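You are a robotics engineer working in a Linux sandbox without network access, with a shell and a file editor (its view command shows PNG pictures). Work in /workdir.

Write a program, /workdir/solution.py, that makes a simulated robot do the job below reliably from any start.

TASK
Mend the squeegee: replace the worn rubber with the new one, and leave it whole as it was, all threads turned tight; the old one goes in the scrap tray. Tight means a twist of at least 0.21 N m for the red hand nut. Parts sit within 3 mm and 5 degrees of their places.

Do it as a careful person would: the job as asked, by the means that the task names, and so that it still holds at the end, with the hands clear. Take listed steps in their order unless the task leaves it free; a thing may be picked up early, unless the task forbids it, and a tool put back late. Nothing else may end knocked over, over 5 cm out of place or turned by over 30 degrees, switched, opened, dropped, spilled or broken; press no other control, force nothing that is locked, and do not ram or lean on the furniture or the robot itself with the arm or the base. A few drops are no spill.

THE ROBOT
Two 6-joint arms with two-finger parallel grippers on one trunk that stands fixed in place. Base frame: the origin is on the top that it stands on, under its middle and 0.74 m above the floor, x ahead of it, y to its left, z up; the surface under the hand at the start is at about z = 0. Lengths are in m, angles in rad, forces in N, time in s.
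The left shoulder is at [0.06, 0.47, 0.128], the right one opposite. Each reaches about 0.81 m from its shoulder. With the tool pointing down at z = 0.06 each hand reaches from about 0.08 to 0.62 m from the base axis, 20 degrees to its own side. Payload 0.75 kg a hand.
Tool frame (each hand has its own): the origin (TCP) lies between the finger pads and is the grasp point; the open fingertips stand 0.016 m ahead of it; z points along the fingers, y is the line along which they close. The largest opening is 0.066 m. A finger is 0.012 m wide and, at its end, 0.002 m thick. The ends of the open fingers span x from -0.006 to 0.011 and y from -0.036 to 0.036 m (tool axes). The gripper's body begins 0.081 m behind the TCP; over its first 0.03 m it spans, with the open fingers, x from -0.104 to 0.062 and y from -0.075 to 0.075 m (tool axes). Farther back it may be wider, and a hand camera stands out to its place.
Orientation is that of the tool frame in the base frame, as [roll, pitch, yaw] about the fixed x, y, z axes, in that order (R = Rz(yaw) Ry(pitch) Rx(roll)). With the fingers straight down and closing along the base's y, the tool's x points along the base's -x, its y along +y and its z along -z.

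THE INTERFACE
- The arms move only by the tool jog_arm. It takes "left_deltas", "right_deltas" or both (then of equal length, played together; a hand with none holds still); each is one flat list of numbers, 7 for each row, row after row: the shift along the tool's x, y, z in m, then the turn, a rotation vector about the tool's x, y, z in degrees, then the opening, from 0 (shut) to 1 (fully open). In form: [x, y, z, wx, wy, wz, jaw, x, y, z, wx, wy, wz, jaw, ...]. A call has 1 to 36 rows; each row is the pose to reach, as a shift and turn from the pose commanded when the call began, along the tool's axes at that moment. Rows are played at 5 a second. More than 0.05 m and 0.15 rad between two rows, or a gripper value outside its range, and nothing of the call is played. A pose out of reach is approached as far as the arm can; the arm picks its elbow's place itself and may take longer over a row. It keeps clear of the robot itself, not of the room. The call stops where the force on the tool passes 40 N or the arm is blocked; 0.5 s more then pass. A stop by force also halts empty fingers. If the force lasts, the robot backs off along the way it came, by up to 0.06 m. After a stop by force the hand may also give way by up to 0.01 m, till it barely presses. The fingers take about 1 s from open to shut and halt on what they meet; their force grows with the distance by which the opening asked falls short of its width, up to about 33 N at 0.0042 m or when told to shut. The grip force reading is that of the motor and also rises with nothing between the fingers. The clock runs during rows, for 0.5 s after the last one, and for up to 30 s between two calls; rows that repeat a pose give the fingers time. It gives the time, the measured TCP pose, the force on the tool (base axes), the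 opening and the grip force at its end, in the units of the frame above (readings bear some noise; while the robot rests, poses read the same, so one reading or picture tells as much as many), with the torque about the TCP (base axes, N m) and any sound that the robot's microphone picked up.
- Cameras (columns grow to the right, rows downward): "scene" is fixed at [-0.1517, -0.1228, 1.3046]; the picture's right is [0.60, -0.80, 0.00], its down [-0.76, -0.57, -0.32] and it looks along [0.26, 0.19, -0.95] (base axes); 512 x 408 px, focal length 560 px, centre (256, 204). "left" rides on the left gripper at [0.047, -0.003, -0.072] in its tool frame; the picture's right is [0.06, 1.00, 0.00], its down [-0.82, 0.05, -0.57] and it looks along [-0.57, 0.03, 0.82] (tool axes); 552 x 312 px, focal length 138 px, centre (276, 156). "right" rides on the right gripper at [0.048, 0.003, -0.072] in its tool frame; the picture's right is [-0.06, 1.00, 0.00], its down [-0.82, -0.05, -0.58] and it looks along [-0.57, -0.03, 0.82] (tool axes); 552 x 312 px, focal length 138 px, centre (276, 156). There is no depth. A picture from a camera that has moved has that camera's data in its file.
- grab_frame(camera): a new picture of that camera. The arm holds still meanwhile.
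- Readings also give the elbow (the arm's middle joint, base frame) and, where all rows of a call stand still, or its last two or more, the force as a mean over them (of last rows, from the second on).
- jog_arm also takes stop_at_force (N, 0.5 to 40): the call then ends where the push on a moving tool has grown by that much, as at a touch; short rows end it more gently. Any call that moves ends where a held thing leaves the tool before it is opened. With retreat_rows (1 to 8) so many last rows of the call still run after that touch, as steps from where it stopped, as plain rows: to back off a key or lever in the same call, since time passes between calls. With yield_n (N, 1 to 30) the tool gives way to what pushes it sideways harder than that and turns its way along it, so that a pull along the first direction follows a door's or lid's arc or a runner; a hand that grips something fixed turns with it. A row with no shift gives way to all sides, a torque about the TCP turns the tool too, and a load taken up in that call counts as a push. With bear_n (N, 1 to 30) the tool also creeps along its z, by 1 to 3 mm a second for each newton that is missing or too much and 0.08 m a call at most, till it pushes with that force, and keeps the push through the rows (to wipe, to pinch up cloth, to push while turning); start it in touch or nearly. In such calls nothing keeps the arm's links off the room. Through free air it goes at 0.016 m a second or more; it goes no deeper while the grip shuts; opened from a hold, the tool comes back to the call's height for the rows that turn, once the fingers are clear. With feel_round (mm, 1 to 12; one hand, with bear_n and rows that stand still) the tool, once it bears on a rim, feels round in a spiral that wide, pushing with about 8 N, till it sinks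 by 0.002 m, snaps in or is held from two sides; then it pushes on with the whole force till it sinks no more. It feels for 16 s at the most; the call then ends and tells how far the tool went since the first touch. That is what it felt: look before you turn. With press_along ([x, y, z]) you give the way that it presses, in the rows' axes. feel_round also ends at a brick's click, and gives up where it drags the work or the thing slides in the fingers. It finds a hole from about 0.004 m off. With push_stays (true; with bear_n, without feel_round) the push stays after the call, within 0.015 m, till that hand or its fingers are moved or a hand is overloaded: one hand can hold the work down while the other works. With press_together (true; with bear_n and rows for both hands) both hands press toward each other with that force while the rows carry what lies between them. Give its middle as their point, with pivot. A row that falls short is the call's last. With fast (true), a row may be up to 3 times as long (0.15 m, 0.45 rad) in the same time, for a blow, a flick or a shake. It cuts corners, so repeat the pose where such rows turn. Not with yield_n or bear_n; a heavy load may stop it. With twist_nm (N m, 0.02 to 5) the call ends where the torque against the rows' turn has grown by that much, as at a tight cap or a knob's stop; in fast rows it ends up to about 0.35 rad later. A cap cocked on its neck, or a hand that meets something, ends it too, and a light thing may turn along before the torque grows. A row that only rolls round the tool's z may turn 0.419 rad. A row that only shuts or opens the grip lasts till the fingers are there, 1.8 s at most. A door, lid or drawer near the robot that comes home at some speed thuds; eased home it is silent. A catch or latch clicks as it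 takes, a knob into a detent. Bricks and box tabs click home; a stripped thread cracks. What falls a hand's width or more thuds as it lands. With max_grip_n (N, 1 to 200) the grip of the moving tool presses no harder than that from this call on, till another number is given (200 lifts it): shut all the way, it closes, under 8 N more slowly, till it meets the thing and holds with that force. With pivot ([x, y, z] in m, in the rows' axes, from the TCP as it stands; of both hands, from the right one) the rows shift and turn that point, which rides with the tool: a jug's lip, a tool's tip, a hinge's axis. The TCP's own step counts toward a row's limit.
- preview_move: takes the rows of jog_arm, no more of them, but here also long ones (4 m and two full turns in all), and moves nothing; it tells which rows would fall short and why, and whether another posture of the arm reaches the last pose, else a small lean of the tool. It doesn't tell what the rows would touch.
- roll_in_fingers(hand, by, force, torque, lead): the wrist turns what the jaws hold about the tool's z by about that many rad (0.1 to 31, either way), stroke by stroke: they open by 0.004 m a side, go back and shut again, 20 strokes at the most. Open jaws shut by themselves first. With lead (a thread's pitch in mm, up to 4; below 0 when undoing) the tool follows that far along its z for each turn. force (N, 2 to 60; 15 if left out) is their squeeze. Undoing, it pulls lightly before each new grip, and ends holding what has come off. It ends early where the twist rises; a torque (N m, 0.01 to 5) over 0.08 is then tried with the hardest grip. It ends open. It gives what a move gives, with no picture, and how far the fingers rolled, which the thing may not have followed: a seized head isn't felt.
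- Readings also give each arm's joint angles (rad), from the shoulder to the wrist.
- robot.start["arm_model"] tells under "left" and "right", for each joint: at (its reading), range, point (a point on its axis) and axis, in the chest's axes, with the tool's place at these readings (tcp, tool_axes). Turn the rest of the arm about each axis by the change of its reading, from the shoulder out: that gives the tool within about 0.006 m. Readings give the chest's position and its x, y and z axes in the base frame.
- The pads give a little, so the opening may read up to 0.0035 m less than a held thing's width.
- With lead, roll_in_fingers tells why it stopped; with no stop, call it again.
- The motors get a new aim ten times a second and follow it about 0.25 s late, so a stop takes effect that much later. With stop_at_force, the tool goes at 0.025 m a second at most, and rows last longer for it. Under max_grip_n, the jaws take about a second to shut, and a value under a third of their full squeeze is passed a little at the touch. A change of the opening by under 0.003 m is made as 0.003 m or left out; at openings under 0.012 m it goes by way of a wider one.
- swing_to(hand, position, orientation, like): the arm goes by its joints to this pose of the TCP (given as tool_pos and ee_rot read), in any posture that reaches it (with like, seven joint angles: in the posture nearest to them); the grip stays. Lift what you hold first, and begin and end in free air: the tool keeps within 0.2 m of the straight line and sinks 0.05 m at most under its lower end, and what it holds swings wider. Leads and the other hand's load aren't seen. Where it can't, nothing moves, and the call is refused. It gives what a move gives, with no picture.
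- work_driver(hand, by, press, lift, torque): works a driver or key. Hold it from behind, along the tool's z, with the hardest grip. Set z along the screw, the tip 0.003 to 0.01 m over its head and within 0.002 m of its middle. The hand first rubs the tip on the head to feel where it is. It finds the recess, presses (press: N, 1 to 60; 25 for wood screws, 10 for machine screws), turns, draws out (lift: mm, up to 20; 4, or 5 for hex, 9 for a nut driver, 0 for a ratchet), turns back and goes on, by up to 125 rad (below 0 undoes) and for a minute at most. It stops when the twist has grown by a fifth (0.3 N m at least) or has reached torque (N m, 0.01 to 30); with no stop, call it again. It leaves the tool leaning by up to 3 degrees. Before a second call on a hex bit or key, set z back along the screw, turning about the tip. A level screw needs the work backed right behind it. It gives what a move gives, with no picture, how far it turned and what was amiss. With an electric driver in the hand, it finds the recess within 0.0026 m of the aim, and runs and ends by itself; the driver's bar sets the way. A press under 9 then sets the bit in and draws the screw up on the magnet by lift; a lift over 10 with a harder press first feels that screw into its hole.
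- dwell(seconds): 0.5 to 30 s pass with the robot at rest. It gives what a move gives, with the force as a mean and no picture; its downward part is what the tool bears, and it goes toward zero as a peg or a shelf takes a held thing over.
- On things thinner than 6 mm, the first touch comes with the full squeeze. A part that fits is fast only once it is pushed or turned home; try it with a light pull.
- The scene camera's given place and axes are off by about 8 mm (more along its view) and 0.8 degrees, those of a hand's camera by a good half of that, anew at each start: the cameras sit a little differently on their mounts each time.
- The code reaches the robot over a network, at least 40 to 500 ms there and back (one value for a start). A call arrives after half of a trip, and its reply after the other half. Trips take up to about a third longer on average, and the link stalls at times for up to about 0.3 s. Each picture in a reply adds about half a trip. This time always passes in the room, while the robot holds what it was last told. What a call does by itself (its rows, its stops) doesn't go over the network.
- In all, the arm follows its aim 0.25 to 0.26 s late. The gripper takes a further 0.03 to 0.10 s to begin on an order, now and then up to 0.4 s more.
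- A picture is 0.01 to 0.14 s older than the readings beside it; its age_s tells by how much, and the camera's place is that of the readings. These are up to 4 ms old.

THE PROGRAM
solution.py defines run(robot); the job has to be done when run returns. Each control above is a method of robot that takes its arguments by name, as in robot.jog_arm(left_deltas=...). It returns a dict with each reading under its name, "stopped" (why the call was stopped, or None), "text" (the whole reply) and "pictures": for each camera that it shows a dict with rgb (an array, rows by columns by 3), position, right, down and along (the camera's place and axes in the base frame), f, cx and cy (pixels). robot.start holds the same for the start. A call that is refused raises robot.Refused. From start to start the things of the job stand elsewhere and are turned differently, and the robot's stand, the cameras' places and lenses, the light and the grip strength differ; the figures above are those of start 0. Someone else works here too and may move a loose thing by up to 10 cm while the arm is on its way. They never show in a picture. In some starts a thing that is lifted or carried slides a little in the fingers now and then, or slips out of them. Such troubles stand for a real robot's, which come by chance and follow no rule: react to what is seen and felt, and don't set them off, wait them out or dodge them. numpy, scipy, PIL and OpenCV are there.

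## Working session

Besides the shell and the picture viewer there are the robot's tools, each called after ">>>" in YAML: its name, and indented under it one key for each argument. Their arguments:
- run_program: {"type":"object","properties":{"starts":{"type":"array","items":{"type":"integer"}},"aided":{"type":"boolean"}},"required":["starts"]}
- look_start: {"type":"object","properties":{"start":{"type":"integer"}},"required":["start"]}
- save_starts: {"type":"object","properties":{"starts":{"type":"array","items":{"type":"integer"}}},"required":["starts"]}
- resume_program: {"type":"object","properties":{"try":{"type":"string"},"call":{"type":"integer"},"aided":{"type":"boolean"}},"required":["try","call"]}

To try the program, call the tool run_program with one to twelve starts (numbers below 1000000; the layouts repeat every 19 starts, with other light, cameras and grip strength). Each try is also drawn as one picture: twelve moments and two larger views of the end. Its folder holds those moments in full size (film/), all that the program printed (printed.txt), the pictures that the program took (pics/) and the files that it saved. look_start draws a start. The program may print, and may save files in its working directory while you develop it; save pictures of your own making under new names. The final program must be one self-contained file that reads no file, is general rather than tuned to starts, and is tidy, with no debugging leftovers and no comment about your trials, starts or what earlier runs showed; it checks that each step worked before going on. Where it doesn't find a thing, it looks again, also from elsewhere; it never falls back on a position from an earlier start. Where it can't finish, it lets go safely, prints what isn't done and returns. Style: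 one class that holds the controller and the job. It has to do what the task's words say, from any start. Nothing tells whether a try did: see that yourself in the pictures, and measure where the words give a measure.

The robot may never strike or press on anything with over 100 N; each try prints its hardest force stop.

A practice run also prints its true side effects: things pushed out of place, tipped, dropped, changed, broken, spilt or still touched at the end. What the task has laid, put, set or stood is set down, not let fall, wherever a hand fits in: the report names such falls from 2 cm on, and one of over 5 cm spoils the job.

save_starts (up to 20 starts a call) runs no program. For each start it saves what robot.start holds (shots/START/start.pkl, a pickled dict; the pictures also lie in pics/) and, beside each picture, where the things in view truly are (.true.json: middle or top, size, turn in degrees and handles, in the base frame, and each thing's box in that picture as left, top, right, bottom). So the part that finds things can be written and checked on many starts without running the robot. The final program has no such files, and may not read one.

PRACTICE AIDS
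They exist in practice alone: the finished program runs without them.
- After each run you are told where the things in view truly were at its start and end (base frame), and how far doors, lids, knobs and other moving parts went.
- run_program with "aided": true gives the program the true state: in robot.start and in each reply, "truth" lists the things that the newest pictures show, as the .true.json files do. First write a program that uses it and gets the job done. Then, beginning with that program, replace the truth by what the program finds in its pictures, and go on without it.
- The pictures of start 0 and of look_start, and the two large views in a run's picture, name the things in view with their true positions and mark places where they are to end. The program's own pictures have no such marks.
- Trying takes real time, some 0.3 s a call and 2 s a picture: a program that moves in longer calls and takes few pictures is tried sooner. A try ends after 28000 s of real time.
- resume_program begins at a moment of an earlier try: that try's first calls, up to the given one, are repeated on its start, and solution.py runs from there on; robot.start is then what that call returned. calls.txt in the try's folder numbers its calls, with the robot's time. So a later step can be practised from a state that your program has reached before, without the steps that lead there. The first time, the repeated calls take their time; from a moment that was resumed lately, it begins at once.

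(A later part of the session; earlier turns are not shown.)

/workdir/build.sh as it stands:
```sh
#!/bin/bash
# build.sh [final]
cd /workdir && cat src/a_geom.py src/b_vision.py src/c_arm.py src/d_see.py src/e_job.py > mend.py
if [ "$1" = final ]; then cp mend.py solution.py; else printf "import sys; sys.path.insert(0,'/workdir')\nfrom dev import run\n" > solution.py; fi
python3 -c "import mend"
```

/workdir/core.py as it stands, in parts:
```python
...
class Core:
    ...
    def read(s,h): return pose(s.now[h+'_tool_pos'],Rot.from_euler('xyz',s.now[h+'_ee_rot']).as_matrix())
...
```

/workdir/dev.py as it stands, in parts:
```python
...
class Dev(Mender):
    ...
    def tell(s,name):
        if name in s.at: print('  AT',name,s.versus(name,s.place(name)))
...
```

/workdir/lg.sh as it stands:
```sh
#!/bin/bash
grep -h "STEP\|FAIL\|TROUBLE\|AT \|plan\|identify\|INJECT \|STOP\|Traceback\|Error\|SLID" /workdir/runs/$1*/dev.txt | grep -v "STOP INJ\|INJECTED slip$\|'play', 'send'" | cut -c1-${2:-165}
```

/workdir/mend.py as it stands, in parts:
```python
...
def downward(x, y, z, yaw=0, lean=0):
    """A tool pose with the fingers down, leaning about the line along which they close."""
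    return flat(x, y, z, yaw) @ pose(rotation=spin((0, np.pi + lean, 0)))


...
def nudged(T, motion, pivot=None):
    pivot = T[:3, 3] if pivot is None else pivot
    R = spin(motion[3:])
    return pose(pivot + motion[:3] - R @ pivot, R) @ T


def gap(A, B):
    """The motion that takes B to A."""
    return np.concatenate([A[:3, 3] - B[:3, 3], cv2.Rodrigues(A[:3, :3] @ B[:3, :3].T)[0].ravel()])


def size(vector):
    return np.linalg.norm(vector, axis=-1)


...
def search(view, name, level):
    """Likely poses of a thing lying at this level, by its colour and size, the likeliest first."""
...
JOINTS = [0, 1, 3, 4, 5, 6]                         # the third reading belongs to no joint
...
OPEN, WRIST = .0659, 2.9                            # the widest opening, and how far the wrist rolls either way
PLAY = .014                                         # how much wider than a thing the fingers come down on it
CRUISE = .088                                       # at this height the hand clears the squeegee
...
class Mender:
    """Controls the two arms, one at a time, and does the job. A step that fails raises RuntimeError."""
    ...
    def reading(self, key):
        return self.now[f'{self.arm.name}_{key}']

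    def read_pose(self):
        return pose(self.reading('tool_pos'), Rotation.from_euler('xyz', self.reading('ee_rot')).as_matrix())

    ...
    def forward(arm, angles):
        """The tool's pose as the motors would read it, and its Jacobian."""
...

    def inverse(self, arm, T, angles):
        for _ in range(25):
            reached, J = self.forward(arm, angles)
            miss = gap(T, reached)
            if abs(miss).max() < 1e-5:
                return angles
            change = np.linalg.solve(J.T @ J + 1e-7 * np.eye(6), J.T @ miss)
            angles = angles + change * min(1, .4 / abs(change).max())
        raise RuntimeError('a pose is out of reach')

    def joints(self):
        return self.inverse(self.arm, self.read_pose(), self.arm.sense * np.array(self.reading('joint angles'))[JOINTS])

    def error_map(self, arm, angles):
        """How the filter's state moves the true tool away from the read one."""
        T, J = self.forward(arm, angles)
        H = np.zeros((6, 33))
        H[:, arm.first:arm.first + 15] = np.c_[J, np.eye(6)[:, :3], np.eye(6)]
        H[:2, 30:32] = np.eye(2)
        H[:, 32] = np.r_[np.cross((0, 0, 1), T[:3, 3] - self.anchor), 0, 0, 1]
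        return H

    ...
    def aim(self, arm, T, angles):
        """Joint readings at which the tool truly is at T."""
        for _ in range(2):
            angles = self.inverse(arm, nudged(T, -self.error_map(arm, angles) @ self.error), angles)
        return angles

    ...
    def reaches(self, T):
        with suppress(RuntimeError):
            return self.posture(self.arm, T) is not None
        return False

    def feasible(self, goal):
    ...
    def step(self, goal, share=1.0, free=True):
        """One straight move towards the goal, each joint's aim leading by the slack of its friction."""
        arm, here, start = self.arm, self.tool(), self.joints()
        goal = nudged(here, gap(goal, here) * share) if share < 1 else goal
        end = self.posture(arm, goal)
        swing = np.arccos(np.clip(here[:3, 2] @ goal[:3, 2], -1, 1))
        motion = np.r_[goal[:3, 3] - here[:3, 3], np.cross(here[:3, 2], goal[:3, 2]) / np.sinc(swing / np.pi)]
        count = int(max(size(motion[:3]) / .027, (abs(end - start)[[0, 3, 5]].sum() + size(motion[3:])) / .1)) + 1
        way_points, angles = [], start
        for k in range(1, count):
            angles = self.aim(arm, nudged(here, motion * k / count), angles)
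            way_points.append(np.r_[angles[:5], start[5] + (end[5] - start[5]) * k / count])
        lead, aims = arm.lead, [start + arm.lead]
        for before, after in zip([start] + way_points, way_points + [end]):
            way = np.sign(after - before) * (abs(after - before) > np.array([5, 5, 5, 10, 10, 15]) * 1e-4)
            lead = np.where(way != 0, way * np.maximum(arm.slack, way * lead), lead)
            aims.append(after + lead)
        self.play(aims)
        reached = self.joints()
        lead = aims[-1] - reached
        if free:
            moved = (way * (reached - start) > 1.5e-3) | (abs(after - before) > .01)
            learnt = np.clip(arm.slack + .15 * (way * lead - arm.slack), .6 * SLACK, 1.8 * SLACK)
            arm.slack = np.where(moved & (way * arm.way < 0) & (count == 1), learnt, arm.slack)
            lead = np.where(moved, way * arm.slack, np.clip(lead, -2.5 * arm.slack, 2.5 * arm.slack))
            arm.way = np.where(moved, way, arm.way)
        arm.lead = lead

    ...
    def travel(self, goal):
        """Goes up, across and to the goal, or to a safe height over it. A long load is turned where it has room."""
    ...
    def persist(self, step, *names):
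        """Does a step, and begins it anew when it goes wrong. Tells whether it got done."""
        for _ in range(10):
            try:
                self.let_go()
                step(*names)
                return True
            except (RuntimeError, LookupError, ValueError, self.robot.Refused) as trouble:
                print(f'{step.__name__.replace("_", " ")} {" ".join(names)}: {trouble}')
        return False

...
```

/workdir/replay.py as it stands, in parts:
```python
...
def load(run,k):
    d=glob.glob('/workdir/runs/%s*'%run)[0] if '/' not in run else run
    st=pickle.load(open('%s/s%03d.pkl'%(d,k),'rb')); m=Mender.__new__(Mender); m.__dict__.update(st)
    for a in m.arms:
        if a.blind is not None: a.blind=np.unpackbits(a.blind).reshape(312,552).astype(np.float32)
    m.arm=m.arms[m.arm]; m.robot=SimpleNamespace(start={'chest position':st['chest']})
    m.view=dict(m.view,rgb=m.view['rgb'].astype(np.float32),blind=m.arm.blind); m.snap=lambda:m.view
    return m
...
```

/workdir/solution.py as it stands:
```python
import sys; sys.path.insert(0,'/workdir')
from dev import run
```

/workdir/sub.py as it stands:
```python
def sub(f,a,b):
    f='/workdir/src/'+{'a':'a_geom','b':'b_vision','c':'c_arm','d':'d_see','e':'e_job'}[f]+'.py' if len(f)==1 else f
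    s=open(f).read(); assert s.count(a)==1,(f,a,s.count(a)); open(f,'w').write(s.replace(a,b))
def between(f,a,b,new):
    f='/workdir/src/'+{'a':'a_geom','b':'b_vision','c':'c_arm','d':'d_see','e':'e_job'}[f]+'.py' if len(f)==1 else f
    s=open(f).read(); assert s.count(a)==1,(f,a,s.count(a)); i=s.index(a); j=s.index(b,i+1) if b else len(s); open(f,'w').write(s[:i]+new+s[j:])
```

```bash
cd /workdir && python3 - <<'E'
import pickle,glob,numpy as np
np.set_printoptions(suppress=True,precision=2,linewidth=200)
for f in sorted(glob.glob('shots/*/start.pkl'),key=lambda f:int(f.split('/')[1])):
    s=pickle.load(open(f,'rb'))
    print(f.split('/')[1],*[('%s %s %s'%(a[0],np.array(s[a+'_tool_pos']),np.array(s[a+'_joint angles']))) for a in('left','right')])
E
```

```text
0 l [0.32 0.34 0.26] [ 0.47 -0.22  0.    1.69  0.    1.69  0.47] r [ 0.29 -0.01  0.22] [1.11 0.66 0.   0.6  0.   1.91 1.1 ]
1 l [0.34 0.09 0.22] [0.93 0.42 0.   0.99 0.   1.75 0.92] r [ 0.39 -0.3   0.26] [0.46 0.07 0.   1.4  0.   1.7  0.46]
2 l [0.27 0.32 0.33] [ 0.62 -0.25  0.    1.48  0.    1.93  0.62] r [ 0.39 -0.47  0.2 ] [ 0.   -0.07  0.    1.73  0.    1.49  0.01]
3 l [0.28 0.07 0.27] [1.06 0.39 0.   0.9  0.   1.88 1.06] r [ 0.32 -0.15  0.28] [0.89 0.24 0.   1.1  0.   1.82 0.89]
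4 l [0.36 0.22 0.22] [0.7  0.12 0.   1.44 0.   1.61 0.7 ] r [ 0.34 -0.11  0.22] [0.92 0.37 0.   1.08 0.   1.72 0.92]
5 l [0.29 0.03 0.22] [1.1  0.58 0.   0.74 0.   1.85 1.09] r [ 0.28 -0.22  0.32] [ 0.85 -0.01  0.    1.26  0.    1.91  0.85]
6 l [0.28 0.22 0.32] [ 0.85 -0.04  0.    1.31  0.    1.88  0.85] r [ 0.35 -0.04  0.22] [0.98 0.72 0.   0.47 0.   1.97 0.97]
7 l [0.29 0.04 0.26] [1.09 0.55 0.   0.66 0.   1.96 1.08] r [ 0.34 -0.24  0.23] [0.69 0.04 0.   1.53 0.   1.59 0.68]
8 l [0.29 0.   0.22] [1.12 0.77 0.   0.38 0.   2.01 1.11] r [ 0.41 -0.36  0.23] [0.31 0.03 0.   1.54 0.   1.59 0.3 ]
9 l [0.29 0.   0.22] [1.12 0.75 0.   0.43 0.   1.99 1.11] r [ 0.38 -0.35  0.26] [ 0.35 -0.04  0.    1.52 -0.    1.68  0.35]
10 l [0.32 0.15 0.25] [0.89 0.21 0.   1.24 0.   1.71 0.88] r [ 0.33 -0.11  0.22] [ 0.92  0.34  0.    1.13 -0.    1.7   0.91]
11 l [0.43 0.38 0.25] [ 0.25  0.08  0.    1.41 -0.    1.68  0.25] r [ 0.39 -0.47  0.2 ] [ 0.   -0.07  0.    1.73  0.    1.49  0.  ]
12 l [0.35 0.04 0.22] [0.98 0.72 0.   0.49 0.   1.96 0.97] r [ 0.42 -0.36  0.25] [0.29 0.07 0.   1.42 0.   1.67 0.29]
13 l [0.33 0.13 0.22] [ 0.9   0.27  0.    1.22 -0.    1.67  0.9 ] r [ 0.33 -0.13  0.22] [0.91 0.29 0.   1.2  0.   1.68 0.9 ]
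14 l [0.29 0.   0.22] [1.12 0.76 0.   0.4  0.   2.   1.11] r [ 0.4  -0.33  0.25] [0.4  0.03 0.   1.47 0.   1.67 0.4 ]
15 l [0.34 0.11 0.22] [0.92 0.37 0.   1.07 0.   1.72 0.92] r [ 0.32 -0.15  0.27] [ 0.89  0.22  0.    1.13 -0.    1.81  0.88]
16 l [0.31 0.18 0.28] [0.87 0.11 0.   1.25 0.   1.8  0.87] r [ 0.35 -0.05  0.22] [0.97 0.65 0.   0.6  0.   1.91 0.96]
17 l [0.35 0.05 0.22] [0.97 0.64 0.   0.62 0.   1.9  0.96] r [ 0.36 -0.21  0.23] [0.71 0.15 0.   1.4  0.   1.62 0.71]
18 l [0.31 0.17 0.25] [0.88 0.14 0.   1.33 0.   1.7  0.87] r [ 0.33 -0.12  0.22] [ 0.92  0.32  0.    1.15 -0.    1.69  0.91]
312 l [ 0.29 -0.    0.22] [1.12 0.84 0.   0.25 0.   2.07 1.11] r [ 0.36 -0.37  0.29] [ 0.34 -0.1   0.    1.47  0.    1.8   0.33]
331 l [0.29 0.02 0.22] [1.1  0.62 0.   0.67 0.   1.88 1.1 ] r [ 0.33 -0.26  0.23] [ 0.67 -0.05  0.    1.64  0.    1.57  0.66]
350 l [0.29 0.03 0.22] [1.1  0.58 0.   0.74 0.   1.85 1.09] r [ 0.35 -0.33  0.25] [ 0.43 -0.11  0.    1.62  0.    1.65  0.43]
369 l [0.29 0.01 0.22] [1.11 0.68 0.   0.55 0.   1.93 1.1 ] r [ 0.31 -0.28  0.34] [ 0.65 -0.07  0.    1.29  0.    1.94  0.64]
388 l [0.29 0.   0.22] [1.11 0.73 0.   0.46 0.   1.97 1.11] r [ 0.36 -0.3   0.26] [ 0.52 -0.02  0.    1.51  0.    1.68  0.52]
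400 l [0.35 0.07 0.22] [0.95 0.52 0.   0.83 0.   1.81 0.94] r [ 0.36 -0.28  0.23] [ 0.58 -0.    0.    1.58  0.    1.58  0.58]
401 l [0.3  0.29 0.32] [ 0.64 -0.14  0.    1.44  0.    1.87  0.64] r [ 0.29 -0.    0.22] [1.11 0.73 0.   0.47 0.   1.97 1.11]
402 l [0.34 0.09 0.26] [0.93 0.47 0.   0.8  0.   1.9  0.93] r [ 0.31 -0.16  0.22] [0.89 0.16 0.   1.38 0.   1.62 0.88]
403 l [0.27 0.11 0.28] [1.05 0.24 0.   1.06 0.   1.85 1.04] r [ 0.34 -0.09  0.22] [0.94 0.45 0.   0.95 0.   1.76 0.93]
404 l [0.35 0.06 0.22] [0.96 0.6  0.   0.7  0.   1.87 0.95] r [ 0.29 -0.2   0.27] [0.86 0.01 0.   1.41 0.   1.74 0.86]
405 l [0.39 0.34 0.26] [ 0.37 -0.02  0.    1.48  0.    1.7   0.37] r [ 0.29 -0.    0.22] [1.11 0.73 0.   0.47 0.   1.97 1.11]
406 l [0.35 0.05 0.22] [0.96 0.63 0.   0.65 0.   1.89 0.96] r [ 0.34 -0.24  0.27] [0.68 0.04 0.   1.4  0.   1.72 0.68]
407 l [0.29 0.01 0.22] [1.11 0.71 0.   0.5  0.   1.95 1.1 ] r [ 0.35 -0.35  0.29] [ 0.4  -0.13  0.    1.5   0.    1.79  0.4 ]
408 l [0.29 0.01 0.22] [1.11 0.65 0.   0.6  0.   1.91 1.1 ] r [ 0.37 -0.3   0.23] [ 0.52 -0.01  0.    1.59 -0.    1.58  0.52]
409 l [0.36 0.21 0.22] [0.72 0.16 0.   1.38 0.   1.62 0.71] r [ 0.33 -0.13  0.22] [ 0.9   0.27  0.    1.22 -0.    1.67  0.9 ]
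410 l [0.31 0.28 0.3 ] [ 0.64 -0.12  0.    1.47  0.    1.81  0.64] r [ 0.29 -0.    0.22] [1.12 0.75 0.   0.43 0.   1.99 1.11]
411 l [0.29 0.02 0.22] [1.11 0.64 0.   0.63 0.   1.9  1.1 ] r [ 0.34 -0.24  0.26] [0.68 0.03 0.   1.41 0.   1.72 0.68]
412 l [0.32 0.16 0.22] [0.88 0.17 0.   1.37 0.   1.63 0.88] r [ 0.34 -0.09  0.22] [0.93 0.42 0.   1.   0.   1.75 0.93]
426 l [0.35 0.05 0.22] [0.97 0.67 0.   0.57 0.   1.92 0.96] r [ 0.33 -0.26  0.28] [ 0.67 -0.02  0.    1.43  0.    1.76  0.67]
445 l [0.29 0.01 0.22] [1.11 0.7  0.   0.51 0.   1.95 1.1 ] r [ 0.43 -0.36  0.23] [ 0.3   0.1   0.    1.46 -0.    1.6   0.3 ]
```

```bash
cd /workdir && python3 - <<'E'
from sub import *
between('c','    def inverse(','    def error_map(','''    def inverse(self, arm, T, angles):
        """The joint angles near these that give a read pose, with the elbow bent."""
        for _ in range(25):
            reached, J = self.forward(arm, angles)
            miss = gap(T, reached)
            if abs(miss).max() < 1e-5 and angles[2] > .15:
                return angles
            change = np.linalg.solve(J.T @ J + 1e-7 * np.eye(6), J.T @ miss)
            angles = angles + change * .4 / max(.4, abs(change).max())
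        raise RuntimeError('a pose is out of reach')

    def joints(self):
        """The joint angles that fit the read pose; the read ones, if the arm is too straight to tell."""
        angles = self.arm.sense * np.array(self.reading('joint angles'))[JOINTS]
        with suppress(RuntimeError):
            return self.inverse(self.arm, self.read_pose(), angles)
        return angles

''')
sub('c',"""            angles = self.aim(arm, nudged(here, motion * k / count), angles)
            way_points.append(np.r_[angles[:5], start[5] + (end[5] - start[5]) * k / count])
""","""            with suppress(RuntimeError):
                angles = self.aim(arm, nudged(here, motion * k / count), angles)
                way_points.append(np.r_[angles[:5], start[5] + (end[5] - start[5]) * k / count])
""")
E
./build.sh; cat > tmp/t8.py <<'E'
import pickle,glob,sys; sys.path.insert(0,'/workdir')
from mend import *
np.set_printoptions(suppress=True,precision=2,linewidth=200)
class Done(Exception): pass
class R:
    Refused=KeyError
    def jog_arm(s,**k):
        d=np.reshape(list(k.values())[0],(-1,7)); st=np.diff(np.vstack([np.zeros(7),d]),axis=0)
        s.out=(len(d),size(st[:,:3]).max(),size(st[:,3:6]).max(),d[:,2].max(),d[:,2].min()); raise Done
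for f in sorted(glob.glob('shots/*/start.pkl'),key=lambda f:int(f.split('/')[1])):
    r=R(); r.start=pickle.load(open(f,'rb')); m=Mender(r); o=[]
    for m.arm in m.arms:
        a=m.arm.sense*np.array(m.reading('joint angles'))[JOINTS]
        try: m.travel(downward(.3,.3*m.arm.side,.25))
        except Done: pass
        o.append('%.2f/%.2f fk %.1f %s'%(a[2],m.joints()[2],1000*size(gap(m.forward(m.arm,a)[0],m.read_pose())[:3]),np.array(r.out)*(1,1e3,1,1e3,1e3)))
    print(f.split('/')[1],*o)
E
python3 tmp/t8.py | awk 'NR>15' | head -14
```

```text
15 1.07/1.07 fk 0.4 [  9.    27.5    1.06  -4.9  -23.21] 1.13/1.13 fk 0.8 [ 7.   27.52  0.89 25.85  2.74]
16 1.25/1.25 fk 0.5 [ 7.   22.98  0.69 33.33  4.2 ] 0.60/0.60 fk 0.8 [ 11.    28.09   1.28  -4.79 -22.65]
17 0.62/0.61 fk 0.4 [ 11.    27.94   1.26  -4.76 -22.38] 1.40/1.39 fk 0.5 [  6.    24.95   0.55  -6.14 -23.63]
18 1.33/1.33 fk 0.7 [ 7.   24.47  0.79  1.21 -1.21] 1.15/1.15 fk 0.2 [  8.    29.23   1.07  -5.16 -23.15]
312 0.25/0.25 fk 0.7 [ 13.    28.17   1.58  -5.08 -22.52] 1.47/1.47 fk 0.4 [ 7.   17.85  0.53 44.1   6.47]
331 0.67/0.67 fk 0.3 [ 12.    28.19   1.54  -4.52 -22.28] 1.64/1.64 fk 0.4 [  4.    21.2    0.47  -8.92 -24.28]
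350 0.74/0.74 fk 0.8 [ 12.    27.57   1.48  -4.45 -22.2 ] 1.62/1.62 fk 0.2 [ 5.   17.47  0.6   0.52 -0.66]
369 0.55/0.55 fk 0.2 [ 12.    28.99   1.62  -4.58 -22.07] 1.29/1.29 fk 0.8 [ 5.   22.32  0.54 85.69 20.61]
388 0.46/0.45 fk 1.0 [ 13.    27.21   1.54  -4.48 -21.96] 1.51/1.51 fk 0.7 [ 4.   22.7   0.73  5.62  1.01]
400 0.83/0.83 fk 0.6 [ 10.    28.49   1.21  -4.87 -23.  ] 1.58/1.58 fk 0.5 [  4.    25.19   0.51  -8.91 -24.01]
401 1.44/1.44 fk 0.4 [ 4.   22.36  0.65 65.71 21.29] 0.47/0.48 fk 0.4 [ 13.    27.15   1.54  -4.45 -21.79]
402 0.80/0.79 fk 0.4 [ 9.   28.77  1.13 11.04 -0.77] 1.38/1.38 fk 0.6 [  7.    26.51   0.83  -5.43 -23.74]
403 1.06/1.07 fk 0.8 [10.   23.83  0.97 34.81  2.15] 0.95/0.95 fk 0.5 [ 10.    26.74   1.1   -4.72 -22.83]
404 0.70/0.70 fk 0.4 [ 11.    27.28   1.21  -4.72 -22.57] 1.41/1.41 fk 0.3 [ 7.   19.06  0.64 22.95  2.68]
```

```bash
cd /workdir && python3 - <<'E'
import pickle
from mend import *
np.set_printoptions(suppress=True,precision=4,linewidth=200)
class R: pass
for st in (312,0,8):
  r=R(); r.start=pickle.load(open('shots/%d/start.pkl'%st,'rb')); m=Mender(r)
  for m.arm in m.arms:
    a=m.arm.sense*np.array(m.reading('joint angles'))[JOINTS]
    out=[]
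    for e in np.arange(0,.5,.05):
        b=a.copy(); b[2]=e; out.append(np.linalg.det(m.forward(m.arm,b)[1]))
    print(st,m.arm.name,np.array(out))
E
```

```text
312 left [-0.0076 -0.0058 -0.0039 -0.0019  0.0002  0.0023  0.0045  0.0067  0.0089  0.0112]
312 right [ 0.     -0.0002 -0.0002 -0.0002  0.      0.0004  0.0008  0.0014  0.0021  0.003 ]
0 left [ 0.0013  0.0008  0.0004  0.0001 -0.     -0.      0.0001  0.0004  0.0008  0.0014]
0 right [-0.007  -0.0054 -0.0036 -0.0018  0.0002  0.0022  0.0043  0.0064  0.0086  0.0108]
8 left [-0.0074 -0.0057 -0.0038 -0.0019  0.0002  0.0023  0.0045  0.0067  0.0089  0.0112]
8 right [-0.0014 -0.0013 -0.001  -0.0005  0.      0.0008  0.0016  0.0026  0.0036  0.0048]
```

```bash
cd /workdir && python3 - <<'E'
from sub import *
sub('c','angles[2] > .15','angles[2] > STRAIGHT + .03')
sub('c',"""PLAY = .014  ""","""STRAIGHT = .2                                       # the elbow's reading when the arm is stretched out
PLAY = .014  """)
E
./build.sh; python3 tmp/t8.py | grep -c . ; python3 tmp/t8.py | grep "^312"; python3 - <<'E'
import re,glob
# distribution of check_grasp results for held things
import numpy as np
rows=[]
for f in glob.glob('/workdir/runs/04[02]*/dev.txt')+glob.glob('/workdir/runs/03[12]*/dev.txt'):
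    held=None
    L=open(f).read().split('\n')
    step=None
    for i,l in enumerate(L):
        if 'STEP' in l: step=l.split('STEP ')[1]
        m=re.search(r'v(\d+)\.(\d) . check_grasp',l)
        if m and m.group(2)=='4':
            print(f.split('/')[3],step,l[l.index(']',l.index(']')+1)+1:][:200])
E
```

```text
39
312 0.25/0.25 fk 0.7 [ 13.    28.17   1.58  -5.08 -22.52] 1.47/1.47 fk 0.4 [ 7.   17.85  0.53 44.1   6.47]
042_start1002 scrap worn rubber  crade 0.94/0.91 hande 0.74/0.61 wornr 0.82/0.58 clamr 0.17/0.00 trayy 0.94/0.80
042_start316 take_off clamp bar  crade 0.84/0.00 hande 0.95/0.00 wornr 0.92/0.00 clamr 0.72/0.50
042_start316 take_off clamp bar  crade 0.92/0.00 hande 0.60/0.00 wornr 0.85/0.00 clamr 0.83/0.44
```

```bash
cd /workdir && python3 - <<'E'
from sub import *
sub('e','except (RuntimeError, LookupError, ValueError, self.robot.Refused) as trouble:','except Exception as trouble:')
E
./build.sh; cat > sum.sh <<'E'
#!/bin/bash
for d in /workdir/runs/$1_*; do echo "== $(basename $d) $(grep -c . $d/calls.txt)"; grep -h "TROUBLE\|STOP\|SHOVE\|Traceback\|Not done" $d/dev.txt | grep -v "torque grew\|STOP INJ\|held thing left" | cut -c1-130; done
E
chmod +x sum.sh; ./sum.sh 042
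```

```text
== 042_start1002 648
== 042_start312 
== 042_start313 607
== 042_start314 694
== 042_start315 629
== 042_start316 669
== 042_start317 647
== 042_start318 648
== 042_start319 676
== 042_start320 650
== 042_start321 666
== 042_start322 673grep: /workdir/runs/042_start312/calls.txt: No such file or directory
```

>>> run_program:
  starts: [312,323,324,325,326,327,328,329,330,332,333,388]
  aided: true

```text
start 312: the program ran to its end; ended at 1699 s after 749 calls; force stops 0; side effects: none; picture: runs/044_start312/film.png
truly, at the start (base frame, m): new rubber middle [0.331, -0.478, 0.005], turned 129.0 degrees; clamp bar middle [0.28, -0.1, 0.035], turned -90.0 degrees; red hand nut middle [0.28, -0.045, 0.049], turned -90.0 degrees; red hand nut middle [0.28, -0.155, 0.049], turned -90.0 degrees; worn rubber middle [0.268, -0.1, 0.025], turned -90.0 degrees; scrap tray top [0.376, 0.221, 0.004], turned -96.0 degrees; squeegee handle middle [0.31, -0.1, 0.032], turned -90.0 degrees; scrap tray middle [0.376, 0.221, 0.015], turned -96.0 degrees; leaflet middle [0.601, -0.238, 0.133], turned -109.0 degrees
truly, at the end (base frame, m): new rubber middle [0.331, -0.478, 0.005], turned 129.0 degrees; clamp bar middle [0.271, -0.09, 0.044], turned -90.0 degrees; red hand nut middle [0.16, 0.061, 0.008], turned -70.0 degrees; red hand nut middle [0.281, -0.298, 0.008], turned -106.0 degrees; worn rubber middle [0.27, -0.1, 0.025], turned -90.0 degrees; scrap tray top [0.376, 0.221, 0.004], turned -96.0 degrees; scrap tray middle [0.376, 0.221, 0.015], turned -96.0 degrees; squeegee handle middle [0.311, -0.1, 0.032], turned -90.0 degrees; leaflet middle [0.601, -0.238, 0.133], turned -109.0 degrees
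TROUBLE take off clamp bar: the fingers missed the clamp bar
TROUBLE take off clamp bar: the fingers missed the clamp bar
TROUBLE take off clamp bar: the fingers missed the clamp bar
TROUBLE take off clamp bar: the fingers missed the clamp bar
TROUBLE take off clamp bar: the fingers missed the clamp bar
TROUBLE take off clamp bar: the fingers missed the clamp bar
TROUBLE take off clamp bar: the fingers missed the clamp bar
TROUBLE take off clamp bar: the fingers missed the clamp bar
TROUBLE take off clamp bar: the fingers missed the clamp bar
Not done: take off clamp bar, scrap worn rubber, put on new rubber, put on clamp bar, put on left nut, put on 
injected {} twists [] slips 1

start 323: the program ran to its end; ended at 1024 s after 661 calls; force stops 0; side effects: none; picture: runs/044_start323/film.png
truly, at the start (base frame, m): new rubber middle [0.221, -0.138, 0.005], turned -168.0 degrees; clamp bar middle [0.23, 0.1, 0.035], turned -90.0 degrees; red hand nut middle [0.23, 0.155, 0.049], turned -90.0 degrees; red hand nut middle [0.23, 0.045, 0.049], turned -90.0 degrees; worn rubber middle [0.218, 0.1, 0.025], turned -90.0 degrees; scrap tray top [0.238, 0.424, 0.004], turned -93.0 degrees; yellow ink tub middle [0.65, -0.49, 0.04], turned -110.0 degrees; scrap tray middle [0.238, 0.424, 0.015], turned -93.0 degrees; blue ink tub middle [0.68, -0.36, 0.04], turned -78.0 degrees; squeegee handle middle [0.26, 0.1, 0.032], turned -90.0 degrees
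truly, at the end (base frame, m): new rubber middle [0.218, 0.099, 0.024], turned -91.0 degrees; clamp bar middle [0.23, 0.1, 0.035], turned -91.0 degrees; red hand nut middle [0.231, 0.155, 0.049], turned -8.0 degrees; red hand nut middle [0.229, 0.045, 0.049], turned -55.0 degrees; worn rubber middle [0.24, 0.423, 0.009], turned -93.0 degrees; scrap tray top [0.24, 0.424, 0.004], turned -93.0 degrees; scrap tray middle [0.24, 0.424, 0.015], turned -93.0 degrees; squeegee handle middle [0.26, 0.1, 0.032], turned -91.0 degrees; yellow ink tub middle [0.65, -0.49, 0.04], turned -110.0 degrees
The squeegee is mended.
injected {} twists ['0.40', '0.44'] slips 0

start 324: the program ran to its end; ended at 1171 s after 750 calls; force stops 0; side effects: none; picture: runs/044_start324/film.png
truly, at the start (base frame, m): new rubber middle [0.157, -0.292, 0.005], turned -34.0 degrees; clamp bar middle [0.23, -0.05, 0.035], turned -90.0 degrees; red hand nut middle [0.23, 0.005, 0.049], turned -90.0 degrees; red hand nut middle [0.23, -0.105, 0.049], turned -90.0 degrees; worn rubber middle [0.218, -0.05, 0.025], turned -90.0 degrees; scrap tray top [0.243, 0.225, 0.004], turned -84.0 degrees; leaflet middle [0.508, -0.135, 0.133], turned -100.0 degrees; squeegee handle middle [0.26, -0.05, 0.032], turned -90.0 degrees; scrap tray middle [0.243, 0.225, 0.015], turned -84.0 degrees
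truly, at the end (base frame, m): new rubber middle [0.219, -0.049, 0.024], turned -91.0 degrees; clamp bar middle [0.231, -0.049, 0.035], turned -91.0 degrees; red hand nut middle [0.231, 0.005, 0.049], turned -128.0 degrees; red hand nut middle [0.23, -0.105, 0.049], turned 96.0 degrees; worn rubber middle [0.243, 0.225, 0.009], turned -83.0 degrees; scrap tray top [0.243, 0.224, 0.004], turned -84.0 degrees; scrap tray middle [0.243, 0.224, 0.015], turned -84.0 degrees; leaflet middle [0.508, -0.135, 0.133], turned -100.0 degrees; squeegee handle middle [0.26, -0.05, 0.032], turned -91.0 degrees
TROUBLE scrap worn rubber: the fingers met something beside the worn rubber
The squeegee is mended.
injected {} twists ['0.46', '0.42'] slips 1

start 325: the program ran to its end; ended at 1308 s after 658 calls; force stops 0; side effects: none; picture: runs/044_start325/film.png
truly, at the start (base frame, m): new rubber middle [0.106, -0.129, 0.005], turned -21.0 degrees; clamp bar middle [0.28, 0.1, 0.035], turned -90.0 degrees; red hand nut middle [0.28, 0.155, 0.049], turned -90.0 degrees; red hand nut middle [0.28, 0.045, 0.049], turned -90.0 degrees; worn rubber middle [0.268, 0.1, 0.025], turned -90.0 degrees; scrap tray top [0.299, 0.376, 0.004], turned -89.0 degrees; squeegee handle middle [0.31, 0.1, 0.032], turned -90.0 degrees; scrap tray middle [0.299, 0.376, 0.015], turned -89.0 degrees; yellow ink tub middle [0.7, -0.49, 0.04], turned -110.0 degrees; blue ink tub middle [0.73, -0.36, 0.04], turned -78.0 degrees; leaflet middle [0.596, 0.042, 0.133], turned -98.0 degrees
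truly, at the end (base frame, m): new rubber middle [0.27, 0.099, 0.024], turned -90.0 degrees; clamp bar middle [0.282, 0.099, 0.035], turned -90.0 degrees; red hand nut middle [0.281, 0.154, 0.049], turned -78.0 degrees; red hand nut middle [0.281, 0.044, 0.049], turned -15.0 degrees; worn rubber middle [0.301, 0.375, 0.009], turned -88.0 degrees; scrap tray top [0.299, 0.376, 0.004], turned -89.0 degrees; scrap tray middle [0.299, 0.376, 0.015], turned -89.0 degrees; squeegee handle middle [0.311, 0.099, 0.032], turned -90.0 degrees
The squeegee is mended.
injected {} twists ['0.53', '0.36'] slips 0

start 326: the program ran to its end; ended at 1155 s after 632 calls; force stops 0; side effects: none; picture: runs/044_start326/film.png
truly, at the start (base frame, m): new rubber middle [0.13, -0.181, 0.005], turned 111.0 degrees; clamp bar middle [0.23, -0.05, 0.035], turned -90.0 degrees; red hand nut middle [0.23, 0.005, 0.049], turned -90.0 degrees; red hand nut middle [0.23, -0.105, 0.049], turned -90.0 degrees; worn rubber middle [0.218, -0.05, 0.025], turned -90.0 degrees; scrap tray top [0.212, 0.279, 0.004], turned -104.0 degrees; leaflet middle [0.532, -0.008, 0.133], turned -87.0 degrees; squeegee handle middle [0.26, -0.05, 0.032], turned -90.0 degrees; scrap tray middle [0.212, 0.279, 0.015], turned -104.0 degrees
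truly, at the end (base frame, m): new rubber middle [0.219, -0.048, 0.024], turned -91.0 degrees; clamp bar middle [0.231, -0.048, 0.035], turned -90.0 degrees; red hand nut middle [0.231, 0.006, 0.049], turned -143.0 degrees; red hand nut middle [0.23, -0.104, 0.049], turned 95.0 degrees; worn rubber middle [0.212, 0.278, 0.009], turned -105.0 degrees; scrap tray top [0.212, 0.279, 0.004], turned -104.0 degrees; scrap tray middle [0.212, 0.279, 0.015], turned -104.0 degrees; squeegee handle middle [0.26, -0.049, 0.032], turned -90.0 degrees
The squeegee is mended.
injected {} twists ['0.36', '0.36'] slips 0

start 327: the program ran to its end; ended at 1166 s after 689 calls; force stops 0; side effects: none; picture: runs/044_start327/film.png
truly, at the start (base frame, m): new rubber middle [0.144, -0.197, 0.005], turned 130.0 degrees; clamp bar middle [0.28, 0.0, 0.035], turned -90.0 degrees; red hand nut middle [0.28, 0.055, 0.049], turned -90.0 degrees; red hand nut middle [0.28, -0.055, 0.049], turned -90.0 degrees; worn rubber middle [0.268, 0.0, 0.025], turned -90.0 degrees; scrap tray top [0.313, 0.307, 0.004], turned -65.0 degrees; squeegee handle middle [0.31, 0.0, 0.032], turned -90.0 degrees; scrap tray middle [0.313, 0.307, 0.015], turned -65.0 degrees; leaflet middle [0.613, 0.049, 0.133], turned -99.0 degrees
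truly, at the end (base frame, m): new rubber middle [0.268, 0.002, 0.024], turned -90.0 degrees; clamp bar middle [0.281, 0.002, 0.035], turned -90.0 degrees; red hand nut middle [0.281, 0.056, 0.049], turned -16.0 degrees; red hand nut middle [0.28, -0.054, 0.049], turned 89.0 degrees; worn rubber middle [0.313, 0.307, 0.009], turned -66.0 degrees; scrap tray top [0.313, 0.307, 0.004], turned -65.0 degrees; scrap tray middle [0.313, 0.307, 0.015], turned -65.0 degrees; squeegee handle middle [0.31, 0.001, 0.032], turned -90.0 degrees
The squeegee is mended.
injected {} twists ['0.42', '0.37'] slips 0

start 328: the program ran to its end; ended at 1016 s after 635 calls; force stops 0; side effects: none; picture: runs/044_start328/film.png
truly, at the start (base frame, m): new rubber middle [0.16, -0.177, 0.005], turned -82.0 degrees; clamp bar middle [0.28, -0.1, 0.035], turned -90.0 degrees; red hand nut middle [0.28, -0.045, 0.049], turned -90.0 degrees; red hand nut middle [0.28, -0.155, 0.049], turned -90.0 degrees; worn rubber middle [0.268, -0.1, 0.025], turned -90.0 degrees; scrap tray top [0.168, 0.184, 0.004], turned -70.0 degrees; squeegee handle middle [0.31, -0.1, 0.032], turned -90.0 degrees; scrap tray middle [0.168, 0.184, 0.015], turned -70.0 degrees; leaflet middle [0.6, -0.078, 0.133], turned -78.0 degrees
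truly, at the end (base frame, m): new rubber middle [0.268, -0.098, 0.024], turned -91.0 degrees; clamp bar middle [0.281, -0.098, 0.035], turned -91.0 degrees; red hand nut middle [0.281, -0.044, 0.049], turned 86.0 degrees; red hand nut middle [0.28, -0.154, 0.049], turned 99.0 degrees; worn rubber middle [0.168, 0.184, 0.009], turned 110.0 degrees; scrap tray top [0.169, 0.183, 0.004], turned -70.0 degrees; scrap tray middle [0.169, 0.183, 0.015], turned -70.0 degrees; squeegee handle middle [0.31, -0.099, 0.032], turned -91.0 degrees
The squeegee is mended.
injected {} twists ['0.36', '0.40'] slips 0

start 329: the program ran to its end; ended at 989 s after 631 calls; force stops 0; side effects: none; picture: runs/044_start329/film.png
truly, at the start (base frame, m): new rubber middle [0.162, -0.225, 0.005], turned -111.0 degrees; clamp bar middle [0.28, 0.1, 0.035], turned -90.0 degrees; red hand nut middle [0.28, 0.155, 0.049], turned -90.0 degrees; red hand nut middle [0.28, 0.045, 0.049], turned -90.0 degrees; worn rubber middle [0.268, 0.1, 0.025], turned -90.0 degrees; scrap tray top [0.285, 0.401, 0.004], turned -81.0 degrees; squeegee handle middle [0.31, 0.1, 0.032], turned -90.0 degrees; leaflet middle [0.55, 0.021, 0.133], turned -79.0 degrees; scrap tray middle [0.285, 0.401, 0.015], turned -81.0 degrees
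truly, at the end (base frame, m): new rubber middle [0.268, 0.099, 0.024], turned -90.0 degrees; clamp bar middle [0.281, 0.098, 0.035], turned -90.0 degrees; red hand nut middle [0.281, 0.154, 0.049], turned -46.0 degrees; red hand nut middle [0.28, 0.044, 0.049], turned 2.0 degrees; worn rubber middle [0.284, 0.4, 0.009], turned -81.0 degrees; scrap tray middle [0.285, 0.401, 0.015], turned -81.0 degrees; squeegee handle middle [0.311, 0.099, 0.032], turned -90.0 degrees
The squeegee is mended.
injected {} twists ['0.38', '0.45'] slips 0

start 330: the program ran to its end; ended at 1065 s after 675 calls; force stops 0; side effects: none; picture: runs/044_start330/film.png
truly, at the start (base frame, m): new rubber middle [0.174, -0.112, 0.005], turned -84.0 degrees; clamp bar middle [0.28, -0.1, 0.035], turned -90.0 degrees; red hand nut middle [0.28, -0.045, 0.049], turned -90.0 degrees; red hand nut middle [0.28, -0.155, 0.049], turned -90.0 degrees; worn rubber middle [0.268, -0.1, 0.025], turned -90.0 degrees; scrap tray top [0.198, 0.174, 0.004], turned -95.0 degrees; leaflet middle [0.511, -0.057, 0.133], turned -100.0 degrees; squeegee handle middle [0.31, -0.1, 0.032], turned -90.0 degrees; scrap tray middle [0.198, 0.174, 0.015], turned -95.0 degrees
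truly, at the end (base frame, m): new rubber middle [0.269, -0.099, 0.024], turned -90.0 degrees; clamp bar middle [0.281, -0.099, 0.035], turned -91.0 degrees; red hand nut middle [0.281, -0.044, 0.049], turned 141.0 degrees; red hand nut middle [0.28, -0.154, 0.049], turned 72.0 degrees; worn rubber middle [0.197, 0.173, 0.009], turned -96.0 degrees; scrap tray top [0.198, 0.174, 0.004], turned -95.0 degrees; scrap tray middle [0.198, 0.174, 0.015], turned -95.0 degrees; squeegee handle middle [0.31, -0.099, 0.032], turned -90.0 degrees; leaflet middle [0.511, -0.057, 0.133], turned -100.0 degrees
TROUBLE scrap worn rubber: the fingers met something beside the worn rubber
The squeegee is mended.
injected {} twists ['0.39', '0.38'] slips 0

start 332: the program ran to its end; ended at 1060 s after 666 calls; force stops 0; side effects: none; picture: runs/044_start332/film.png
truly, at the start (base frame, m): new rubber middle [0.361, -0.394, 0.005], turned -21.0 degrees; clamp bar middle [0.28, -0.1, 0.035], turned -90.0 degrees; red hand nut middle [0.28, -0.045, 0.049], turned -90.0 degrees; red hand nut middle [0.28, -0.155, 0.049], turned -90.0 degrees; worn rubber middle [0.268, -0.1, 0.025], turned -90.0 degrees; scrap tray top [0.173, 0.181, 0.004], turned -87.0 degrees; squeegee handle middle [0.31, -0.1, 0.032], turned -90.0 degrees; leaflet middle [0.539, -0.075, 0.133], turned -77.0 degrees; scrap tray middle [0.173, 0.181, 0.015], turned -87.0 degrees
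truly, at the end (base frame, m): new rubber middle [0.268, -0.099, 0.024], turned -91.0 degrees; clamp bar middle [0.281, -0.1, 0.035], turned -91.0 degrees; red hand nut middle [0.281, -0.045, 0.049], turned -96.0 degrees; red hand nut middle [0.279, -0.155, 0.049], turned -39.0 degrees; worn rubber middle [0.172, 0.181, 0.009], turned 93.0 degrees; scrap tray top [0.173, 0.181, 0.004], turned -87.0 degrees; scrap tray middle [0.173, 0.181, 0.015], turned -87.0 degrees; squeegee handle middle [0.31, -0.101, 0.032], turned -91.0 degrees; leaflet middle [0.539, -0.075, 0.133], turned -77.0 degrees
The squeegee is mended.
injected {} twists ['0.37', '0.40'] slips 0

start 333: the program ran to its end; ended at 1098 s after 663 calls; force stops 0; side effects: none; picture: runs/044_start333/film.png
truly, at the start (base frame, m): new rubber middle [0.151, -0.163, 0.005], turned -101.0 degrees; clamp bar middle [0.28, 0.0, 0.035], turned -90.0 degrees; red hand nut middle [0.28, 0.055, 0.049], turned -90.0 degrees; red hand nut middle [0.28, -0.055, 0.049], turned -90.0 degrees; worn rubber middle [0.268, 0.0, 0.025], turned -90.0 degrees; scrap tray top [0.217, 0.304, 0.004], turned -105.0 degrees; squeegee handle middle [0.31, 0.0, 0.032], turned -90.0 degrees; leaflet middle [0.573, 0.03, 0.133], turned -94.0 degrees; scrap tray middle [0.217, 0.304, 0.015], turned -105.0 degrees
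truly, at the end (base frame, m): new rubber middle [0.268, 0.001, 0.024], turned -90.0 degrees; clamp bar middle [0.28, 0.001, 0.035], turned -90.0 degrees; red hand nut middle [0.281, 0.056, 0.049], turned 10.0 degrees; red hand nut middle [0.28, -0.054, 0.049], turned 75.0 degrees; worn rubber middle [0.217, 0.303, 0.009], turned -106.0 degrees; scrap tray top [0.217, 0.304, 0.004], turned -105.0 degrees; scrap tray middle [0.217, 0.304, 0.015], turned -105.0 degrees; squeegee handle middle [0.31, 0.001, 0.032], turned -90.0 degrees
The squeegee is mended.
injected {} twists ['0.37', '0.40'] slips 0

start 388: the program ran to its end; ended at 998 s after 598 calls; force stops 0; side effects: none; picture: runs/044_start388/film.png
truly, at the start (base frame, m): new rubber middle [0.331, -0.478, 0.005], turned 129.0 degrees; clamp bar middle [0.28, -0.1, 0.035], turned -90.0 degrees; red hand nut middle [0.28, -0.045, 0.049], turned -90.0 degrees; red hand nut middle [0.28, -0.155, 0.049], turned -90.0 degrees; worn rubber middle [0.268, -0.1, 0.025], turned -90.0 degrees; scrap tray top [0.376, 0.221, 0.004], turned -96.0 degrees; squeegee handle middle [0.31, -0.1, 0.032], turned -90.0 degrees; leaflet middle [0.601, -0.238, 0.133], turned -109.0 degrees; scrap tray middle [0.376, 0.221, 0.015], turned -96.0 degrees
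truly, at the end (base frame, m): new rubber middle [0.269, -0.1, 0.024], turned -90.0 degrees; clamp bar middle [0.28, -0.101, 0.035], turned -91.0 degrees; red hand nut middle [0.281, -0.046, 0.049], turned -12.0 degrees; red hand nut middle [0.28, -0.156, 0.049], turned 104.0 degrees; worn rubber middle [0.375, 0.219, 0.009], turned 84.0 degrees; scrap tray top [0.377, 0.22, 0.004], turned -96.0 degrees; scrap tray middle [0.377, 0.22, 0.015], turned -96.0 degrees; squeegee handle middle [0.311, -0.101, 0.032], turned -90.0 degrees; leaflet middle [0.601, -0.238, 0.133], turned -109.0 degrees
The squeegee is mended.
injected {} twists ['0.41', '0.40'] slips 0
```

```bash
cd /workdir && ./lg.sh 044_start312 175 | sed -n 10,50p; grep -n "jaws<close_on" runs/044_start312/trace.txt | tail -10 | cut -c1-170
```

```text
  #46 v015 r identify tray merit 0.58 (0.66/0.50) fits 5 7s [379.9 243.6  15. ] yaw 174 tilt 0 | true [376. 221.  15.] yaw -6 tilt 0
  #49 v016 l identify tray merit 0.96 (0.97/0.95) fits 3 6s [376.8 220.5  15. ] yaw 174 tilt 0 | true [376. 221.  15.] yaw -6 tilt 0
  AT tray [376.8 220.5  15. ] yaw 174 tilt 0 | true [376. 221.  15.] yaw -6 tilt 0
#49 t=125 STEP take_off left nut
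  AT left nut [160.3  60.7   8. ] yaw -135 tilt 0 | true [160.  60.  15.] yaw 21 tilt 1
#148 t=315 STEP take_off right nut
  AT right nut [ 278.9 -299.9    8. ] yaw -180 tilt 0 | true [ 282. -300.   16.] yaw -16 tilt 0
#232 t=476 STEP take_off clamp bar
  plan clamp bar to [ 140. -160.    0.] tilt 0 right tip [-0.  0.  2.] yaw 90 lean -0 0.2s
  #260 STOP stopped in row 4 (right hand): the held thing left the tool; the commanded pose is now the measured one
TROUBLE take off clamp bar: the clamp bar slipped out of the fingers
#262 t=522 STEP take_off clamp bar
  #265 v063 r identify clamp bar merit 0.31 (0.53/0.22) fits 11 15s [273.5 -95.6  57.5] yaw -0 tilt 8 | true [266. -99.  44.] yaw 1 tilt 90
  #267 v064 r identify clamp bar merit 0.63 (0.77/0.61) fits 19 10s [ 275.4 -100.8   56.6] yaw 1 tilt 15 | true [266. -99.  44.] yaw 1 tilt 90
  AT clamp bar [ 275.4 -100.8   56.6] yaw 1 tilt 15 | true [266. -99.  44.] yaw 1 tilt 90
  #269 v065 r identify clamp bar merit 0.62 (0.75/0.61) fits 17 10s [275.9 -99.5  55.7] yaw 0 tilt 17 | true [266. -99.  44.] yaw 1 tilt 90
  AT clamp bar [275.9 -99.5  55.7] yaw 0 tilt 17 | true [266. -99.  44.] yaw 1 tilt 90
  plan clamp bar to [ 140. -160.    0.] tilt 0 right tip [0. 0. 2.] yaw 90 lean -0 0.1s
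  #286 t=579 FAIL ['take_off', 'fetch', 'pick', 'close_on'] 
TROUBLE take off clamp bar: the fingers missed the clamp bar
#287 t=581 STEP take_off clamp bar
  #292 v069 r identify clamp bar merit 0.65 (0.72/0.69) fits 14 9s [279.6 -99.5  54.8] yaw 0 tilt 13 | true [271. -98.  44.] yaw 0 tilt 90
  AT clamp bar [279.6 -99.5  54.8] yaw 0 tilt 13 | true [271. -98.  44.] yaw 0 tilt 90
  #294 v070 r identify clamp bar merit 0.59 (0.69/0.61) fits 15 9s [279.3 -99.1  56.8] yaw 0 tilt 10 | true [271. -98.  44.] yaw 0 tilt 90
  AT clamp bar [279.3 -99.1  56.8] yaw 0 tilt 10 | true [271. -98.  44.] yaw 0 tilt 90
  plan clamp bar to [ 140. -160.    0.] tilt 0 right tip [ 0. -0.  2.] yaw -90 lean 2 0.9s
  #301 v072 r identify clamp bar merit 0.55 (0.68/0.54) fits 15 5s [279.8 -98.6  55.3] yaw -0 tilt 8 | true [271. -98.  44.] yaw 0 tilt 90
  #303 v073 r identify clamp bar merit 0.54 (0.68/0.52) fits 14 9s [279.8 -99.8  58.1] yaw 0 tilt 14 | true [271. -98.  44.] yaw 0 tilt 90
  #305 v074 r identify clamp bar merit 0.63 (0.73/0.66) fits 16 6s [280.4 -98.7  51.1] yaw -0 tilt 9 | true [271. -98.  44.] yaw 0 tilt 90
  AT clamp bar [280.4 -98.7  51.1] yaw -0 tilt 9 | true [271. -98.  44.] yaw 0 tilt 90
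  plan clamp bar to [ 140. -160.    0.] tilt 0 right tip [ 0. 25.  2.] yaw 90 lean 2 0.2s
  #315 v077 r identify clamp bar merit 0.58 (0.72/0.57) fits 12 4s [ 280.7 -101.6   47.7] yaw -0 tilt 9 | true [271. -98.  44.] yaw 0 tilt 90
  AT clamp bar [ 280.7 -101.6   47.7] yaw -0 tilt 9 | true [271. -98.  44.] yaw 0 tilt 90
  plan clamp bar to [ 140. -160.    0.] tilt 0 right tip [ 0. -0.  2.] yaw 90 lean 2 0.0s
  #332 t=687 FAIL ['take_off', 'fetch', 'pick', 'close_on'] 
TROUBLE take off clamp bar: the fingers missed the clamp bar
#333 t=688 STEP take_off clamp bar
  #337 v081 r identify clamp bar merit 0.60 (0.75/0.58) fits 14 4s [280.5 -93.4  56.2] yaw 0 tilt 14 | true [271. -93.  44.] yaw 0 tilt 90
  #339 v082 r identify clamp bar merit 0.66 (0.78/0.67) fits 15 7s [280.7 -94.2  56.4] yaw -0 tilt 14 | true [271. -93.  44.] yaw 0 tilt 90
  AT clamp bar [280.7 -94.2  56.4] yaw -0 tilt 14 | true [271. -93.  44.] yaw 0 tilt 90
  #341 v083 r identify clamp bar merit 0.50 (0.64/0.47) fits 13 5s [280.9 -98.   53.2] yaw 0 tilt 14 | true [271. -93.  44.] yaw 0 tilt 90
407:#566 t=1280.0 r jaws<close_on<pick rows 3 [0. 0. 0.] [0. 0. 0.] jaw 0.00 -> [264.3 -84.6  65.8] [-170.7   -9.5  -89.1] F[-4.2, -3.1, 1.3] M[0.01, -0.03, -0.06] w12.4 
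408:#567 t=1281.9 r jaws<close_on<pick rows 3 [0. 0. 0.] [0. 0. 0.] jaw 0.67 -> [268.  -85.9  66.3] [-170.3   -9.7  -89.3] F[-3.2, -4.4, 0.0] M[0.03, 0.05, 0.0] w44.4 q[1
448:#617 t=1386.9 l jaws<close_on<pick rows 3 [0. 0. 0.] [0. 0. 0.] jaw 0.00 -> [265.4 -96.1  63. ] [166.3  17.7  84.7] F[0.4, -13.8, -0.8] M[0.2, 0.22, 0.22] w11.6 q[1.2
449:#618 t=1388.8 l jaws<close_on<pick rows 3 [0. 0. 0.] [0. 0. 0.] jaw 0.67 -> [280.7 -89.9  63.8] [165.7  17.3  85.5] F[-1.8, 1.8, -5.0] M[-0.18, 0.09, 0.1] w44.4 q[1.2
481:#663 t=1493.7 r jaws<close_on<pick rows 3 [0. 0. 0.] [0. 0. 0.] jaw 0.00 -> [ 263.1 -103.3   57.2] [165.9 -11.7  94.8] F[-6.9, -1.8, 6.2] M[-0.2, 0.33, -0.15] w11.6 q
482:#664 t=1496.0 r jaws<close_on<pick rows 3 [0. 0. 0.] [0. 0. 0.] jaw 0.67 -> [ 263.  -103.5   57.2] [166.  -11.6  94.8] F[-1.5, -2.0, 0.2] M[0.11, 0.02, 0.0] w44.4 q[1
501:#690 t=1549.4 r jaws<close_on<pick rows 3 [0. 0. 0.] [0. 0. 0.] jaw 0.00 -> [268.7 -88.9  65.6] [178.3   2.3 -87.6] F[-1.6, 1.7, 5.1] M[-0.25, 0.13, -0.06] w11.6 q[1.
502:#691 t=1551.3 r jaws<close_on<pick rows 3 [0. 0. 0.] [0. 0. 0.] jaw 0.67 -> [272.3 -89.2  65.5] [178.9   2.5 -87.7] F[-1.5, 0.3, 2.1] M[0.0, 0.08, -0.01] w44.4 q[1.04
536:#745 t=1685.1 r jaws<close_on<pick rows 3 [0. 0. 0.] [0. 0. 0.] jaw 0.00 -> [ 264.  -144.6   63. ] [169.2  -3.4  91.7] F[-6.4, -3.3, 5.6] M[0.1, 0.41, 0.19] w12.8 q[1
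537:#746 t=1688.0 r jaws<close_on<pick rows 3 [0. 0. 0.] [0. 0. 0.] jaw 0.67 -> [ 262.  -144.4   62.8] [169.4  -3.3  91.7] F[0.5, 0.3, -0.2] M[0.03, 0.01, 0.03] w43.6 q[1
```

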